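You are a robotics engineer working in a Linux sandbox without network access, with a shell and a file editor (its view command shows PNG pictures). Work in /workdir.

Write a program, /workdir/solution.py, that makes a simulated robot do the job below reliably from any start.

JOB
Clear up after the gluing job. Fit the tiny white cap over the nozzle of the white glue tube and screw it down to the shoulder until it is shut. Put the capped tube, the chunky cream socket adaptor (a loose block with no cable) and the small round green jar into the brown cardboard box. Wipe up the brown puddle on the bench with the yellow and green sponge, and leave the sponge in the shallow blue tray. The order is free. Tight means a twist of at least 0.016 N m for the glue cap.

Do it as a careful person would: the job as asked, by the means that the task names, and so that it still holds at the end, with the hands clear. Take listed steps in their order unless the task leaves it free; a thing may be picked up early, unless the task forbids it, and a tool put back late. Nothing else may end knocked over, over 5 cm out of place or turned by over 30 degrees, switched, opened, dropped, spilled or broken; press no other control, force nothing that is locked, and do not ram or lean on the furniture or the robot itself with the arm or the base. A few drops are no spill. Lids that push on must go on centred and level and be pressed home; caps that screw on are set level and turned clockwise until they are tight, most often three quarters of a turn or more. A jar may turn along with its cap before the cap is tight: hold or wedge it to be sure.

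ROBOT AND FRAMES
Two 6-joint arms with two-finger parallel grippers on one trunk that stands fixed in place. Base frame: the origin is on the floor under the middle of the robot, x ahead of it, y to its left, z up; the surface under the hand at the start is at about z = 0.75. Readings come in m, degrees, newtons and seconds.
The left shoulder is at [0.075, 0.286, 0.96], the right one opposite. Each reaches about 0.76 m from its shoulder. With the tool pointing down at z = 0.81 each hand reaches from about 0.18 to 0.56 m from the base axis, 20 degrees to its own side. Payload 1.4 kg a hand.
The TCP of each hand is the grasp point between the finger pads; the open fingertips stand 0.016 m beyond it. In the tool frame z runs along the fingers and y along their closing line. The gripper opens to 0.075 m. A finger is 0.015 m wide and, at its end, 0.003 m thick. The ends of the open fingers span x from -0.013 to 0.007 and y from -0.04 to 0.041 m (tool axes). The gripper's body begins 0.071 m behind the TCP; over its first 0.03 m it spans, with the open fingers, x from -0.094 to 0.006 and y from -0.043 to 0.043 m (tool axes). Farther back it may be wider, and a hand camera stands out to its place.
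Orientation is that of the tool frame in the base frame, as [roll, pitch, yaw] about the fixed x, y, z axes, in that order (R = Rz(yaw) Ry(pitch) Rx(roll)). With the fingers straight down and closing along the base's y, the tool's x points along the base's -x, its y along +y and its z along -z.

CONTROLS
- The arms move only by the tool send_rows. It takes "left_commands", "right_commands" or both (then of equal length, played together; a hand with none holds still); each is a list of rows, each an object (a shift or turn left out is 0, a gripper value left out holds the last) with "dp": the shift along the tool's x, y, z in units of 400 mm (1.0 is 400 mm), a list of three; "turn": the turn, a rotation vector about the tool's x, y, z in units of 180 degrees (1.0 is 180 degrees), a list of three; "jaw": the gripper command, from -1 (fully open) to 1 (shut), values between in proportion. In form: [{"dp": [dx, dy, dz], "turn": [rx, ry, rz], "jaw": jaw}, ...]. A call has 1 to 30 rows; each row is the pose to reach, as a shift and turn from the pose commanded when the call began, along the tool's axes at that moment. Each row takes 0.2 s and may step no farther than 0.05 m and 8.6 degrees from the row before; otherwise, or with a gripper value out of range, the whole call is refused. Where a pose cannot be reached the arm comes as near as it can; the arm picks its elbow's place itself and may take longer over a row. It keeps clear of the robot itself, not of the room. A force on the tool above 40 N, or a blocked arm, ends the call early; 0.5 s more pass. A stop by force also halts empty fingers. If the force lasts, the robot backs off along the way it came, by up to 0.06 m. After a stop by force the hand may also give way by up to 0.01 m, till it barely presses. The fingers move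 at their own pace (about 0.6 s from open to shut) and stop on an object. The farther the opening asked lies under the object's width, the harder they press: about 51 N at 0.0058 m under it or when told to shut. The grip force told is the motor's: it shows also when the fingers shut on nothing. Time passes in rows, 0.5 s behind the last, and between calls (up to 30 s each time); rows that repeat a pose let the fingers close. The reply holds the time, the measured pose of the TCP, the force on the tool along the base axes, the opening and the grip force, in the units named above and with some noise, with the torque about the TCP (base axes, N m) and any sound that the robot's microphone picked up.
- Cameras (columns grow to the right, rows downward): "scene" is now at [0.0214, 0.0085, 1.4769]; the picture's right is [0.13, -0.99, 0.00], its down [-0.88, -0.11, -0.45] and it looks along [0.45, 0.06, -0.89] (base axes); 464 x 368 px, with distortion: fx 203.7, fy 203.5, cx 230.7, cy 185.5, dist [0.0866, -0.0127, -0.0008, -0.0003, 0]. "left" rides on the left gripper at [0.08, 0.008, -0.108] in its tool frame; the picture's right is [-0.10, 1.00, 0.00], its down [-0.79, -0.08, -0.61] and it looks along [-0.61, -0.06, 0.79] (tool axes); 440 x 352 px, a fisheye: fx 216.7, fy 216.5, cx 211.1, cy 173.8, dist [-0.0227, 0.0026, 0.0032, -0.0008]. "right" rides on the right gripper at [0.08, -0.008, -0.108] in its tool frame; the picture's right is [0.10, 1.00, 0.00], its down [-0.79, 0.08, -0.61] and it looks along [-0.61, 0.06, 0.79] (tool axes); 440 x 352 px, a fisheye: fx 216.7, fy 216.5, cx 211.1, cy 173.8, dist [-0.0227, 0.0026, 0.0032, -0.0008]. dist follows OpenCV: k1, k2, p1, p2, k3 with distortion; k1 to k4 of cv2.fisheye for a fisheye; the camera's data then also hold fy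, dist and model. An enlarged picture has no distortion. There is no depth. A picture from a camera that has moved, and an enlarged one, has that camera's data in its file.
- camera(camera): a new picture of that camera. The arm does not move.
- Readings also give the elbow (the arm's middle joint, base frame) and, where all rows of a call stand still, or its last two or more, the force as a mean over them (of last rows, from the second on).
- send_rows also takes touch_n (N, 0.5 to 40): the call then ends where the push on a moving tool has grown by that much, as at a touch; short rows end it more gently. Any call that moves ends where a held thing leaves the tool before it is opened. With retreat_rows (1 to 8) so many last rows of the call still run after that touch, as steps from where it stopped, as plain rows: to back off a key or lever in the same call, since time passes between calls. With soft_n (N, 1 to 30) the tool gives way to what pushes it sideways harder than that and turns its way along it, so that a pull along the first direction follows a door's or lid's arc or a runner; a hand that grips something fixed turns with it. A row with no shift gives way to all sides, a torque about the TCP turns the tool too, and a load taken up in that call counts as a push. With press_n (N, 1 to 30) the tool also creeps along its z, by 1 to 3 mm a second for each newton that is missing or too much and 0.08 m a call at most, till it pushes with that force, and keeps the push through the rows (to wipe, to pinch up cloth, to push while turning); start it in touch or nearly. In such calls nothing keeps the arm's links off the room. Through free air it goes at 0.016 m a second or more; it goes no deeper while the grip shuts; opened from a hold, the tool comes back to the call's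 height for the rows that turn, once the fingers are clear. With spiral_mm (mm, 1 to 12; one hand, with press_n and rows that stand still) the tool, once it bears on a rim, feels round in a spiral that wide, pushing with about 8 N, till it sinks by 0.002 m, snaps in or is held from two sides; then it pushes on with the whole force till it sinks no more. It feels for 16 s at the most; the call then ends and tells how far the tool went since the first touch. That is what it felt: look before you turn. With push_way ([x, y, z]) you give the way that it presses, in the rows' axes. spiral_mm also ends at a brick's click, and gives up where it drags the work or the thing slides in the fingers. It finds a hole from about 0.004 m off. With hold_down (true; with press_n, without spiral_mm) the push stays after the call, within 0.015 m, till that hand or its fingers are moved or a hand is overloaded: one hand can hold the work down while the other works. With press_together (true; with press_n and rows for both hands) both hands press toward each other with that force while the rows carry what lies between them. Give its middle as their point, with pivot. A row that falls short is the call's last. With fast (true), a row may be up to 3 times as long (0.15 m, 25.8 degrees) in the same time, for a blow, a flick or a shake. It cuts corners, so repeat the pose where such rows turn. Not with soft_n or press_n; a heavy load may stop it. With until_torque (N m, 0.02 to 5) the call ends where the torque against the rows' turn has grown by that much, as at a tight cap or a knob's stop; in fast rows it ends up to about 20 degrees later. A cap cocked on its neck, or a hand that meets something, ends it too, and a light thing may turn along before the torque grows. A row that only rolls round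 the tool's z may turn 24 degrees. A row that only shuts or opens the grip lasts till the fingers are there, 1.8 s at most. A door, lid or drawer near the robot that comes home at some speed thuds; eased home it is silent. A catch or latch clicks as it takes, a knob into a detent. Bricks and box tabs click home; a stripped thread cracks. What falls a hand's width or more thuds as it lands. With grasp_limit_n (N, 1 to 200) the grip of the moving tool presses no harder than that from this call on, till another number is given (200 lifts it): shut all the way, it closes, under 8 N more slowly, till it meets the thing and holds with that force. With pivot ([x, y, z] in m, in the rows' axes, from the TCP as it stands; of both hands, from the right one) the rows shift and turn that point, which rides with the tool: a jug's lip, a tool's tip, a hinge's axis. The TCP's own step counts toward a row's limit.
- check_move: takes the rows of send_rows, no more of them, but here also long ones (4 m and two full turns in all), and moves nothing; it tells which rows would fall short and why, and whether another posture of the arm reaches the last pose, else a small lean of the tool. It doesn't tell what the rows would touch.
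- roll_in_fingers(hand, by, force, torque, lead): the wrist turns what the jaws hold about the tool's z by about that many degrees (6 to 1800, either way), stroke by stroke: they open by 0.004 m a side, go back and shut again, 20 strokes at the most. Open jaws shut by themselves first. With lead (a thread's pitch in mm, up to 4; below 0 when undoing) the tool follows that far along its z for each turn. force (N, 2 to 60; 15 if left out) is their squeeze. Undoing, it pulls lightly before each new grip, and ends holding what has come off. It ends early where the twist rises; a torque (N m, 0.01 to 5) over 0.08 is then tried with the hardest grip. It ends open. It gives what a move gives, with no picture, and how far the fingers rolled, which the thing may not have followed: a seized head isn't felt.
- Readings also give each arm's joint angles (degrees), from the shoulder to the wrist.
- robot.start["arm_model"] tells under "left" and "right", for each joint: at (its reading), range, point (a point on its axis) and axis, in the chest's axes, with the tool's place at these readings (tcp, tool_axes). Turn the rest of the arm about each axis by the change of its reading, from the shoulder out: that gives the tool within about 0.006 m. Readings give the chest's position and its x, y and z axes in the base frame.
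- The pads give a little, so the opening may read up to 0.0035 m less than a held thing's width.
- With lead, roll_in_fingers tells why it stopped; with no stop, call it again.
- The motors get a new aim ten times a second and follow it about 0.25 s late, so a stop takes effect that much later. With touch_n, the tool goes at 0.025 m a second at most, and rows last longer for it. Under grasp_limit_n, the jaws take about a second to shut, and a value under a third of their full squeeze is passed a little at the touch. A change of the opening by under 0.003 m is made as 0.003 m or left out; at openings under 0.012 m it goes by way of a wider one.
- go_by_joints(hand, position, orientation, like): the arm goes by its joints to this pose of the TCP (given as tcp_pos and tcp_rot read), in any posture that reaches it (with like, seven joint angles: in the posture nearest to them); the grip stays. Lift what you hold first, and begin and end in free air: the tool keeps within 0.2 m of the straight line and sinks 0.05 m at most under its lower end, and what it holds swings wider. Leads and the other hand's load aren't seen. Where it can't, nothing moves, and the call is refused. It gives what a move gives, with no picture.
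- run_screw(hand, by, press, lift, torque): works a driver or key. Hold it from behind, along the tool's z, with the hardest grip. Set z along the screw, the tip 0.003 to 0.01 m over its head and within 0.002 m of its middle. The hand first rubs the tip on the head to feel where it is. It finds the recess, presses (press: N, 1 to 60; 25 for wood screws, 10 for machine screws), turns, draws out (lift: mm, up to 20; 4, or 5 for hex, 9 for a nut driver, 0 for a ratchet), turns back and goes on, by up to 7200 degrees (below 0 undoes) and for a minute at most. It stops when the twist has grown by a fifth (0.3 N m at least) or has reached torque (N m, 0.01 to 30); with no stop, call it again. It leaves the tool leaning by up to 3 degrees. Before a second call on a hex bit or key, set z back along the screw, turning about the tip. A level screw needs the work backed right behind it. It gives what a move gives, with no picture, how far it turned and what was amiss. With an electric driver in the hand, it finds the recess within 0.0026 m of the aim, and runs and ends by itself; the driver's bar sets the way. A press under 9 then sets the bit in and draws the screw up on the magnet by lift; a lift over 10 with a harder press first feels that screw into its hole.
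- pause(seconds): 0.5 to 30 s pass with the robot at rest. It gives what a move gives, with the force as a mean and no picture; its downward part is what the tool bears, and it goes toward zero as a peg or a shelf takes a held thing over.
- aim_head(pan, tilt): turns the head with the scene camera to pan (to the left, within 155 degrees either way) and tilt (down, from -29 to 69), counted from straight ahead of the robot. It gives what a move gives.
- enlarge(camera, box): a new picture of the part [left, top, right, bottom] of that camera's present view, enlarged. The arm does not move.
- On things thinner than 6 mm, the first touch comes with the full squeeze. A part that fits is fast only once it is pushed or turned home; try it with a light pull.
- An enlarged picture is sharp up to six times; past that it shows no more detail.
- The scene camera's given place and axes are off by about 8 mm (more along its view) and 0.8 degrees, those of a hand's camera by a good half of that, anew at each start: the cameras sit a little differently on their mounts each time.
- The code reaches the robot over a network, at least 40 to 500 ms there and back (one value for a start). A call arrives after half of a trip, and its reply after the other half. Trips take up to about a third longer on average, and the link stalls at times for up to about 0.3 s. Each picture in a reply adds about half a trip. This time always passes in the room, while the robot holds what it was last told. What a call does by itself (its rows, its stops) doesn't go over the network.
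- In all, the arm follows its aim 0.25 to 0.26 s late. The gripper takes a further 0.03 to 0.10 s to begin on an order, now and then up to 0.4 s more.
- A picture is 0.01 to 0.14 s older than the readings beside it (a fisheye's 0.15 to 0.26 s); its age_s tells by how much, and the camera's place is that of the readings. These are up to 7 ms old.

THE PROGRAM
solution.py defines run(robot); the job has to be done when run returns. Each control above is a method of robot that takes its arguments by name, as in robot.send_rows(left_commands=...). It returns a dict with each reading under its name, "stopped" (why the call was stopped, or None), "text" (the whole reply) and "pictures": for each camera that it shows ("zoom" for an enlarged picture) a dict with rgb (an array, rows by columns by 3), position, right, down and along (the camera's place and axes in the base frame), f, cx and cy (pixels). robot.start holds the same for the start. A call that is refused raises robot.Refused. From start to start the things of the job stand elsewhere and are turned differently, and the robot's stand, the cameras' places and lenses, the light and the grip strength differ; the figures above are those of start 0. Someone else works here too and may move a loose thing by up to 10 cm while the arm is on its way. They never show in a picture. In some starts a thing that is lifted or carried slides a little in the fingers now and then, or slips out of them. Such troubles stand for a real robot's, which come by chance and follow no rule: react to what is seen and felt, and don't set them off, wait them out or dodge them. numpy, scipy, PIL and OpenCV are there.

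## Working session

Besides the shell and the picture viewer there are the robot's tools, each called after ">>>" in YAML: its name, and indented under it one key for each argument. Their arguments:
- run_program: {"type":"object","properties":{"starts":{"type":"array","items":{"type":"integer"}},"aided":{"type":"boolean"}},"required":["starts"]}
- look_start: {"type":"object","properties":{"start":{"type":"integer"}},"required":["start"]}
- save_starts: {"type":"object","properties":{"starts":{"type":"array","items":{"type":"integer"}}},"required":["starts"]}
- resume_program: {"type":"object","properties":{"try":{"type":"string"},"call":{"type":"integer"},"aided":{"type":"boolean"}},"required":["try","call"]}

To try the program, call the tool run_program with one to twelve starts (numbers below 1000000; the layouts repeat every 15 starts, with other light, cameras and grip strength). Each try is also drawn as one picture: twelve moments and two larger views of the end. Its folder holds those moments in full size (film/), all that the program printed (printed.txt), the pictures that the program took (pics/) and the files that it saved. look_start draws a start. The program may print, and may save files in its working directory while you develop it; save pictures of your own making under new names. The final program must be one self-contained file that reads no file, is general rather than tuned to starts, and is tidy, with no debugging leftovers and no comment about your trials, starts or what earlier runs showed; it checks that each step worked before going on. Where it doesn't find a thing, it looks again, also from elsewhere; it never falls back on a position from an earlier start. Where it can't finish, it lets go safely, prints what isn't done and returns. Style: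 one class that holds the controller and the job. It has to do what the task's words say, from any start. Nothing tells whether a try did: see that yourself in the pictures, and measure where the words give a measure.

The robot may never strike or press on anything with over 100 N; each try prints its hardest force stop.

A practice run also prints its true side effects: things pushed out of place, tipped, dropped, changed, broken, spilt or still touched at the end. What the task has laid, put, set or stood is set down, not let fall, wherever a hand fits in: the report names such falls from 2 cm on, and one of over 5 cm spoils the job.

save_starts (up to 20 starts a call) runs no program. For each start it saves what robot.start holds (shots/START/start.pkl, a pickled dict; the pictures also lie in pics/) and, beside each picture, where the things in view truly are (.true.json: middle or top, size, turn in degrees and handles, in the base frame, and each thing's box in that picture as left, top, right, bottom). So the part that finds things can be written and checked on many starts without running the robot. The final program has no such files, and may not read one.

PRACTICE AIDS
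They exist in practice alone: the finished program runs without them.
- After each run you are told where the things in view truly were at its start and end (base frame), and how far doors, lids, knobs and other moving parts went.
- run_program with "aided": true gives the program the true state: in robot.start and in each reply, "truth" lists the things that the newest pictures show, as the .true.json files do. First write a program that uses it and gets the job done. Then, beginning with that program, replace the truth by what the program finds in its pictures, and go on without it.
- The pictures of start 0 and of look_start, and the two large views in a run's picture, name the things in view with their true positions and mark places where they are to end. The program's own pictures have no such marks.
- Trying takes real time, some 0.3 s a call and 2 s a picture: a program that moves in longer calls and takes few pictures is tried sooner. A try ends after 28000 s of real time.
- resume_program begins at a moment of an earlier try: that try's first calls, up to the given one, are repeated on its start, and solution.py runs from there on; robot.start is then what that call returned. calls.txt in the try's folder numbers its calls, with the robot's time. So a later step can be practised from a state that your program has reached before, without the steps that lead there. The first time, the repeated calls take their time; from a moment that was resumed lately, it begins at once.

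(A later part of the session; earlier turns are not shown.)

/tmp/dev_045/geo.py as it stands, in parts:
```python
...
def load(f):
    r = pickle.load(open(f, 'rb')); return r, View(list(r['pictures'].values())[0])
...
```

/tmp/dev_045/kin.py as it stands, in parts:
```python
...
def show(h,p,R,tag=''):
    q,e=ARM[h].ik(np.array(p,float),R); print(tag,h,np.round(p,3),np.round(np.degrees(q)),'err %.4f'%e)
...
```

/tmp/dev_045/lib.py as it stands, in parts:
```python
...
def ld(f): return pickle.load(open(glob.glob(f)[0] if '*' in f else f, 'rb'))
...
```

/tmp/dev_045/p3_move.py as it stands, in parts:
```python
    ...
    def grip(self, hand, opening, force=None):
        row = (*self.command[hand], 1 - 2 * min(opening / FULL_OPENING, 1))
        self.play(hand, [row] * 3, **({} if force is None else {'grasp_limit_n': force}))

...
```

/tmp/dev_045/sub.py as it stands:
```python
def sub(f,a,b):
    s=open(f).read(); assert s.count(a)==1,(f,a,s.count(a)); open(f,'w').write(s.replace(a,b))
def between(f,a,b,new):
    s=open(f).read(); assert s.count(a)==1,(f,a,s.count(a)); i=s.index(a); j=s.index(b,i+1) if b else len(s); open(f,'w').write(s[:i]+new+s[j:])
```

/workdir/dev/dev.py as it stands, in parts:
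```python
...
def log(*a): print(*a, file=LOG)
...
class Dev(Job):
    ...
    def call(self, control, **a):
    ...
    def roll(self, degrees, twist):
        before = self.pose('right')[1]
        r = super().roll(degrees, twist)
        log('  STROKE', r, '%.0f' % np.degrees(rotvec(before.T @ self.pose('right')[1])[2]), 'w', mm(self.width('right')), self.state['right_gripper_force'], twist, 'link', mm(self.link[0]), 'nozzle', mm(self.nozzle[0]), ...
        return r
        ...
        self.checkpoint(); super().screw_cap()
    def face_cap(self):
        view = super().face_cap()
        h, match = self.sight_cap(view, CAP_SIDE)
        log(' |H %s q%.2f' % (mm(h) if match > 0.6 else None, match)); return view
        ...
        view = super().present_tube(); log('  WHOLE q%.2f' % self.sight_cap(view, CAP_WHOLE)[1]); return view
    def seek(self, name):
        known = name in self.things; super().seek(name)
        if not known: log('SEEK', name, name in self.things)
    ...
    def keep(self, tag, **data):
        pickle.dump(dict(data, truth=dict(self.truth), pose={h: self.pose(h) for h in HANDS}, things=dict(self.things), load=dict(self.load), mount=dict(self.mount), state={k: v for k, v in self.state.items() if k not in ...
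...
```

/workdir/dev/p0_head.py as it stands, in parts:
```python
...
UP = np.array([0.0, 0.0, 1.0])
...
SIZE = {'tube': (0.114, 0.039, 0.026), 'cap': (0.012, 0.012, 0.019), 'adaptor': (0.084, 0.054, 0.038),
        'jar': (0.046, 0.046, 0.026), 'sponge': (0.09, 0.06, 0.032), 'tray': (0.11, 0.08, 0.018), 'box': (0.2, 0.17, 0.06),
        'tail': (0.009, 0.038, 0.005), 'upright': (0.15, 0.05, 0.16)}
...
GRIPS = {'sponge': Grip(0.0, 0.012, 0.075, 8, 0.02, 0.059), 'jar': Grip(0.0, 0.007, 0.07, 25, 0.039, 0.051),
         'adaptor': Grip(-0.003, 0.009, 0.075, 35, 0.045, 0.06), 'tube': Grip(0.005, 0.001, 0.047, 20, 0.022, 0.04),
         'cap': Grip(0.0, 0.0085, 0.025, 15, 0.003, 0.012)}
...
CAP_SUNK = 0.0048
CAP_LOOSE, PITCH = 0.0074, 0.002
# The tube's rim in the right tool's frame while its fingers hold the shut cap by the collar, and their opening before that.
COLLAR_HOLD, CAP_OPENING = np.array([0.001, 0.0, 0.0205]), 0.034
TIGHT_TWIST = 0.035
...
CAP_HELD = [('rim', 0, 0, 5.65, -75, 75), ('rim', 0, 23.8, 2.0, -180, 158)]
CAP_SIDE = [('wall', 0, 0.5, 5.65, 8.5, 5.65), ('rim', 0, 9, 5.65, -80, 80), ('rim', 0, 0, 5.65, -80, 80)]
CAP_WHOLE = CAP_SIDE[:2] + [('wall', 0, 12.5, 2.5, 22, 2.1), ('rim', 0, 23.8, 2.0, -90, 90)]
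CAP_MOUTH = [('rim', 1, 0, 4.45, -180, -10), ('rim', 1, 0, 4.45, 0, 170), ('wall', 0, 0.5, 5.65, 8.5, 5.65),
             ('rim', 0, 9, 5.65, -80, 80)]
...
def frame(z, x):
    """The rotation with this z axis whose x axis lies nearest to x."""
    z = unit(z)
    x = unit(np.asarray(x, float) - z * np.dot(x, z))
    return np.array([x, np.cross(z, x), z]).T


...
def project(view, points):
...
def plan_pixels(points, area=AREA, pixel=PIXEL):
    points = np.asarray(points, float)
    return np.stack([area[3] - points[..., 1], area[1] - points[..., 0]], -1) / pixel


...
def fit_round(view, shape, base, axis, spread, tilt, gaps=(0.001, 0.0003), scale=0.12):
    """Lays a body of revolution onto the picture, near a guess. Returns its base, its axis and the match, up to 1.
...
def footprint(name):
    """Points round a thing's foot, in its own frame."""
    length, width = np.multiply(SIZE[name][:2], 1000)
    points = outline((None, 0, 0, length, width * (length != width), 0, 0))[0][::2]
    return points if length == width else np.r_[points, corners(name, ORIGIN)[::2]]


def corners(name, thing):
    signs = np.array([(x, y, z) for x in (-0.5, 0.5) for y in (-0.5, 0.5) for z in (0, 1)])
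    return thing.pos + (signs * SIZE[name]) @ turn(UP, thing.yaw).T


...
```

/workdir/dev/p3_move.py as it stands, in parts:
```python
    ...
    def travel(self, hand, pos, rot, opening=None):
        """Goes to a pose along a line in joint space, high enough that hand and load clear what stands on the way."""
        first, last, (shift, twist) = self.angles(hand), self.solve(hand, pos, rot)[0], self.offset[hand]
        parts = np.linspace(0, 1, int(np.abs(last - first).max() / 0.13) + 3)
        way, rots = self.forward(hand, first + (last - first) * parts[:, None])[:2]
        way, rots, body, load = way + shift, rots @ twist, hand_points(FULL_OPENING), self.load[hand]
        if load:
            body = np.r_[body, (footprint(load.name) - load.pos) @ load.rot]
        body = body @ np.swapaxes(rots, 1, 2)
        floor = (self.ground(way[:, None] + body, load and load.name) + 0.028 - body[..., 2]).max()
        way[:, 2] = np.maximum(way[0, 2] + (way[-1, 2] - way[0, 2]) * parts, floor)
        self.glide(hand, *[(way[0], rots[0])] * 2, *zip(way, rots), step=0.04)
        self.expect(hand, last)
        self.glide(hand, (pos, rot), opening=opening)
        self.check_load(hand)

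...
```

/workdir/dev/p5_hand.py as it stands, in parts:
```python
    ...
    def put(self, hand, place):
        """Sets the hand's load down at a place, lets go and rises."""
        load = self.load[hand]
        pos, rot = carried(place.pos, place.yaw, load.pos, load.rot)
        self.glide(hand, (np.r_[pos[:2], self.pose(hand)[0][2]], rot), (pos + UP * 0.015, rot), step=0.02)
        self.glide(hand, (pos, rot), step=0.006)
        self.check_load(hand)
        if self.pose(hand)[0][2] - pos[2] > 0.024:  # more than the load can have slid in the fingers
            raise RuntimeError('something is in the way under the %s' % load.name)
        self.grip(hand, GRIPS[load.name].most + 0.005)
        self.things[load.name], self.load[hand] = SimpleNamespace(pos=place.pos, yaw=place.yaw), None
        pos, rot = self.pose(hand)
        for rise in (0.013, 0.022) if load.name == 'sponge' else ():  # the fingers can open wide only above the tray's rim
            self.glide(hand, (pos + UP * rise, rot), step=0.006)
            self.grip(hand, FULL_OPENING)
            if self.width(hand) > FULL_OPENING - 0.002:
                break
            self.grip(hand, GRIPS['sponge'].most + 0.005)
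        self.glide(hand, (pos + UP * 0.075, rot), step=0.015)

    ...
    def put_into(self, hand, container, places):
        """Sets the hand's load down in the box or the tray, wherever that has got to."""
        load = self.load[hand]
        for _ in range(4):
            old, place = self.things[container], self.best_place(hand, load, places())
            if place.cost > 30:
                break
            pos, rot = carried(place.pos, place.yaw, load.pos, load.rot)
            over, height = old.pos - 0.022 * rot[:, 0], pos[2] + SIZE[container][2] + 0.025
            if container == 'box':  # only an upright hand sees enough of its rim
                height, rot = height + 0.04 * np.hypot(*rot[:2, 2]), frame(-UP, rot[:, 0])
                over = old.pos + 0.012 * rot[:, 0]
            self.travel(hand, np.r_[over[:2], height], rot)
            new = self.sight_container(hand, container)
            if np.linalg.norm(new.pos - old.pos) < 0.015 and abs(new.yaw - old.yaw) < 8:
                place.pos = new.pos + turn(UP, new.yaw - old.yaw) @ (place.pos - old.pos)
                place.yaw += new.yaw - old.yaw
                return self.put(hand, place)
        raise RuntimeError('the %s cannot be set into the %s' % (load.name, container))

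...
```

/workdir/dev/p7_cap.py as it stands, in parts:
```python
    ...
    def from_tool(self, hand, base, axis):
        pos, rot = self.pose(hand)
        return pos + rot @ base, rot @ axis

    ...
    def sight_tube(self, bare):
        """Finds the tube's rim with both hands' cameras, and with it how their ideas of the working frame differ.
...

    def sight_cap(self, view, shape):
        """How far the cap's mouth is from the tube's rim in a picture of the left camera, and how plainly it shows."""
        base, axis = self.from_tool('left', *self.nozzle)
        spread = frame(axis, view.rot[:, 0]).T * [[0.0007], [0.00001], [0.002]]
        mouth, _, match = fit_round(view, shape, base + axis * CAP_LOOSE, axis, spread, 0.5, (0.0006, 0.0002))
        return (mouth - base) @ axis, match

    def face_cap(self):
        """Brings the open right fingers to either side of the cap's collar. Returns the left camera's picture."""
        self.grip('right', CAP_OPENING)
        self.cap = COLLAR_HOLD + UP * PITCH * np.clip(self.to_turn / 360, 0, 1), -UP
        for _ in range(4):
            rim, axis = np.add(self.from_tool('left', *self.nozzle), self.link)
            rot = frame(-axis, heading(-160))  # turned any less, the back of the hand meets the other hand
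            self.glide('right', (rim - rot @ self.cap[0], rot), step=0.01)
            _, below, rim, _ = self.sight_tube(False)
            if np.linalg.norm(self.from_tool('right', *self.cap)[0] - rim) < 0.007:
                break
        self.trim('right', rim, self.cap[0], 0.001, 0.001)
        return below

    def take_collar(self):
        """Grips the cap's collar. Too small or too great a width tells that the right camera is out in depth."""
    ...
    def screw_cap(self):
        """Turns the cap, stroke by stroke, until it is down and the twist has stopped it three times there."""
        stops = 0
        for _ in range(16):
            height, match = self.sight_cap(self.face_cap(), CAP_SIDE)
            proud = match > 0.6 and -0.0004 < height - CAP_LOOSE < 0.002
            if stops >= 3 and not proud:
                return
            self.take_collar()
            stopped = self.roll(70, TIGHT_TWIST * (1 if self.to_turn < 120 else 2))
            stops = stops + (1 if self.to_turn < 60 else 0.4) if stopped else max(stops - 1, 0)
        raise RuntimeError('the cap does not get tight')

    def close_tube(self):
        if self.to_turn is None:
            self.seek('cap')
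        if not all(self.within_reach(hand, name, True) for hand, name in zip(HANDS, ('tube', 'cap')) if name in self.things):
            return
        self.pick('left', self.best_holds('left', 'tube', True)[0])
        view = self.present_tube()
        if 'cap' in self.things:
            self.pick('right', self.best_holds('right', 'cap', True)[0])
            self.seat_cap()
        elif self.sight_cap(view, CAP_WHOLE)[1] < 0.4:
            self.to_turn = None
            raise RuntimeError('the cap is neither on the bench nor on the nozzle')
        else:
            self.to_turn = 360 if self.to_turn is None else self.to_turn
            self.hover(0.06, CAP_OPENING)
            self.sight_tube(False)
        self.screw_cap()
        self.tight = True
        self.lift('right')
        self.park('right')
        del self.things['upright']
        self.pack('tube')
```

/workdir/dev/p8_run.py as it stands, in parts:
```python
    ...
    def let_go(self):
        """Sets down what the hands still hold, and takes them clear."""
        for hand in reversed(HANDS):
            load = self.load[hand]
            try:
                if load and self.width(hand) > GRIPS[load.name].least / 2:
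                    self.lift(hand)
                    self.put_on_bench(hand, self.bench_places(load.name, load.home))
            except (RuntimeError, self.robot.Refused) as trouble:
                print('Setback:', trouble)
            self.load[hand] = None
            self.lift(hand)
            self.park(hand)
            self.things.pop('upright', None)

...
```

View /tmp/a.png

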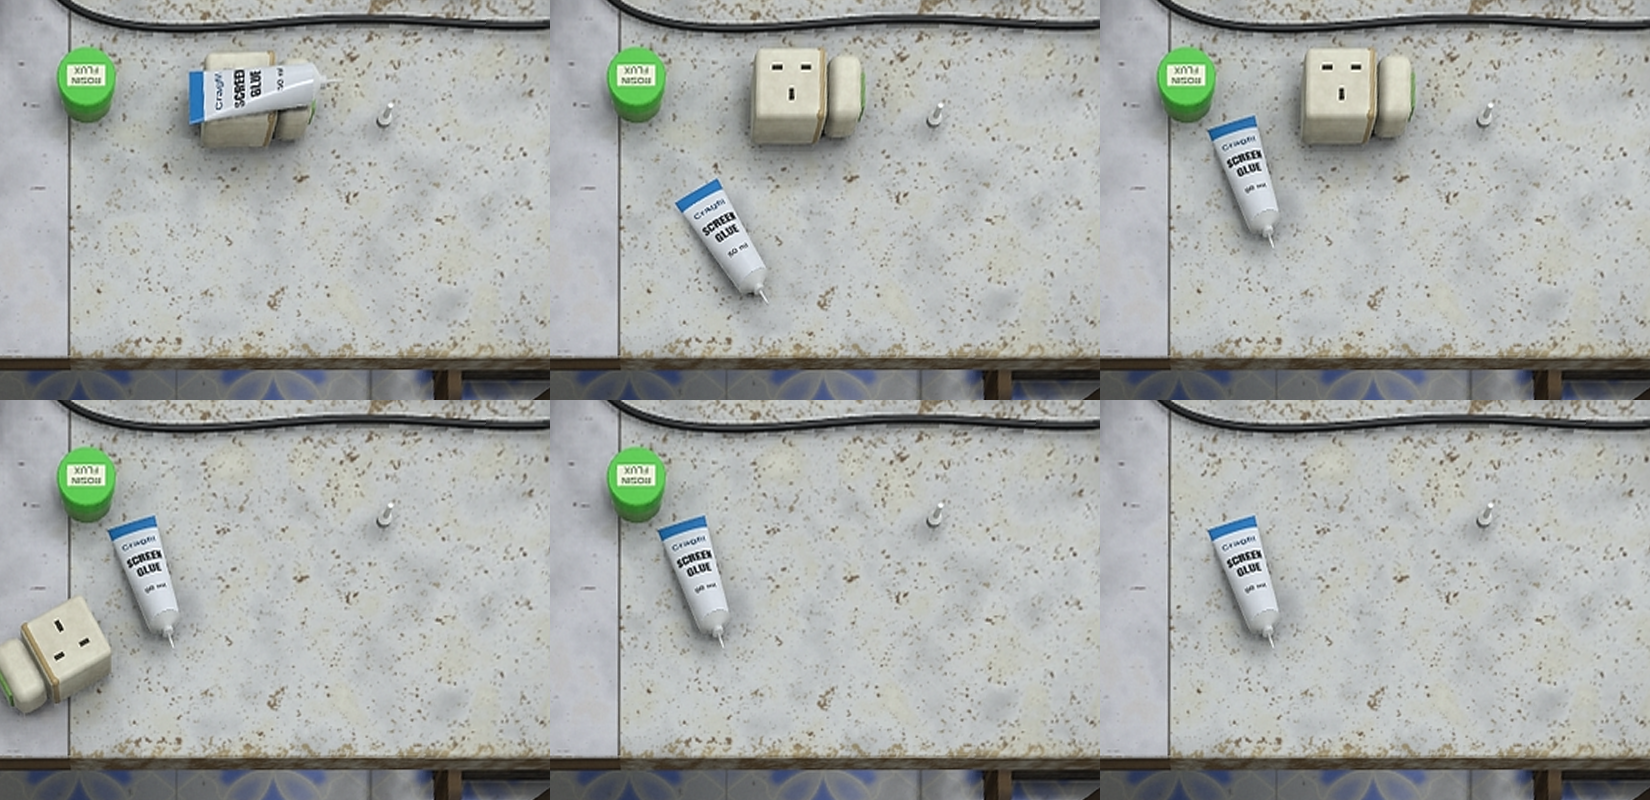

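```bash
cd /workdir/dev; cat > ed.py <<'E'
from sub import *
sub('p0_head.py', "def corners(name, thing):", '''def slack(name):
    """How far a thing can slide down in the fingers and still be held."""
    return SIZE[name][2] - GRIPS[name].height


def corners(name, thing):''')
sub('p3_move.py', "body = np.r_[body, (footprint(load.name) - load.pos) @ load.rot]", "body = np.r_[body, (footprint(load.name) - UP * (slack(load.name) - 0.012) - load.pos) @ load.rot]")
sub('p5_hand.py', "pos[2] > 0.024:  # more than the load can have slid in the fingers", "pos[2] > slack(load.name) + 0.008:")
sub('p5_hand.py', "pos[2] + SIZE[container][2] + 0.025", "pos[2] + SIZE[container][2] + slack(load.name) + 0.008")
sub('p8_run.py', '''and takes them clear."""\n''', '''and takes them clear."""\n        self.call('pause', seconds=1)\n''')
between('p7_cap.py', "    def sight_cap(self, view, shape):", "    def face_cap(self):", '''    def sees_cap_on(self, view):
        """Whether a picture of the left camera shows the cap on the nozzle."""
        base, axis = self.from_tool('left', *self.nozzle)
        spread = frame(axis, view.rot[:, 0]).T * [[0.0007], [0.00001], [0.0015]]
        return fit_round(view, CAP_WHOLE, base + axis * CAP_SEAT, axis, spread, 1, (0.0006, 0.0003))[2] > 0.4

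''')
sub('p7_cap.py', "elif self.sight_cap(view, CAP_WHOLE)[1] < 0.4:", "elif not self.sees_cap_on(view):")
sub('p7_cap.py', '''collar. Returns the left camera's picture."""''', '''collar."""''')
sub('p7_cap.py', "            _, below, rim, _ = self.sight_tube(False)\n", "            rim = self.sight_tube(False)[2]\n")
sub('p7_cap.py', "        return below\n", "")
between('p7_cap.py', "        stops = 0\n", "    def close_tube(", '''        stops = 0
        for _ in range(16):
            self.face_cap()
            self.take_collar()
            stopped = self.roll(70, TIGHT_TWIST * (1 if self.to_turn < 120 else 2))
            stops = stops + (1 if self.to_turn < 60 else 0.4) if stopped else max(stops - 1, 0)
            if stops >= 3:
                return self.grip('right', CAP_OPENING)
        raise RuntimeError('the cap does not get tight')

''')
sub('p0_head.py', "CAP_LOOSE, PITCH = 0.0074, 0.002", "CAP_SEAT, PITCH = 0.0064, 0.002")
between('p0_head.py', "CAP_SIDE = ", "CAP_MOUTH", """CAP_WHOLE = [('wall', 0, 0.5, 5.65, 8.5, 5.65), ('rim', 0, 9, 5.65, -80, 80), ('wall', 0, 12.5, 2.5, 22, 2.1),
             ('rim', 0, 23.8, 2.0, -90, 90)]
""")
between('dev.py', "    def face_cap(self):", "    def seek(", """    def sees_cap_on(self, view):
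        r = super().sees_cap_on(view); log('SEEK on nozzle', r); self.keep('on', view=view); return r
""")
E
python3 ed.py; grep checkpoint ../runs/047_start5[13]/log.txt | tr '\n' ' ' | sed 's/..\/runs\/047_//g; s/\/log.txt:checkpoint//g'; cat > t12.py <<'E'
from data import *
ims = []
for d, c, k in (('047_start53', (0.474, -0.122, 0.754), 3), ('047_start51', (0.478, -0.165, 0.754), 3)):
    f = sorted(glob.glob('/workdir/runs/%s/k*_survey.pkl' % d))[-1]; s = ld(f); u = np.int32(plan_pixels(c)); ims.append(cv2.resize(s['plan'][u[1] - 44:u[1] + 44, u[0] - 55:u[0] + 55], None, fx=4, fy=4, interpolation=cv2.INTER_CUBIC))
    for f in sorted(glob.glob('/workdir/runs/%s/k*_r.pkl' % d))[-4:]:
        v = ld(f)['view']; u = np.int32(project(v, np.array(c)))
        if (u > 30).all() and u[0] < 400 and u[1] < 320: ims.append(cv2.resize(np.pad(v.rgb, ((44, 44), (55, 55), (0, 0)))[u[1]:u[1] + 88, u[0]:u[0] + 110], None, fx=4, fy=4, interpolation=cv2.INTER_CUBIC))
show(ims, 4, 1)
E
python3 t12.py
```

```text
start51 20 start51 68 start51 92 start51 145 start51 205 start51 262 start51 286 start51 313 start51 370 start51 432 start51 487 start53 20 start53 60 start53 88 start53 110 start53 142 start53 164 start53 190 start53 215 start53 274 start53 328 start53 383 start53 438 
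```

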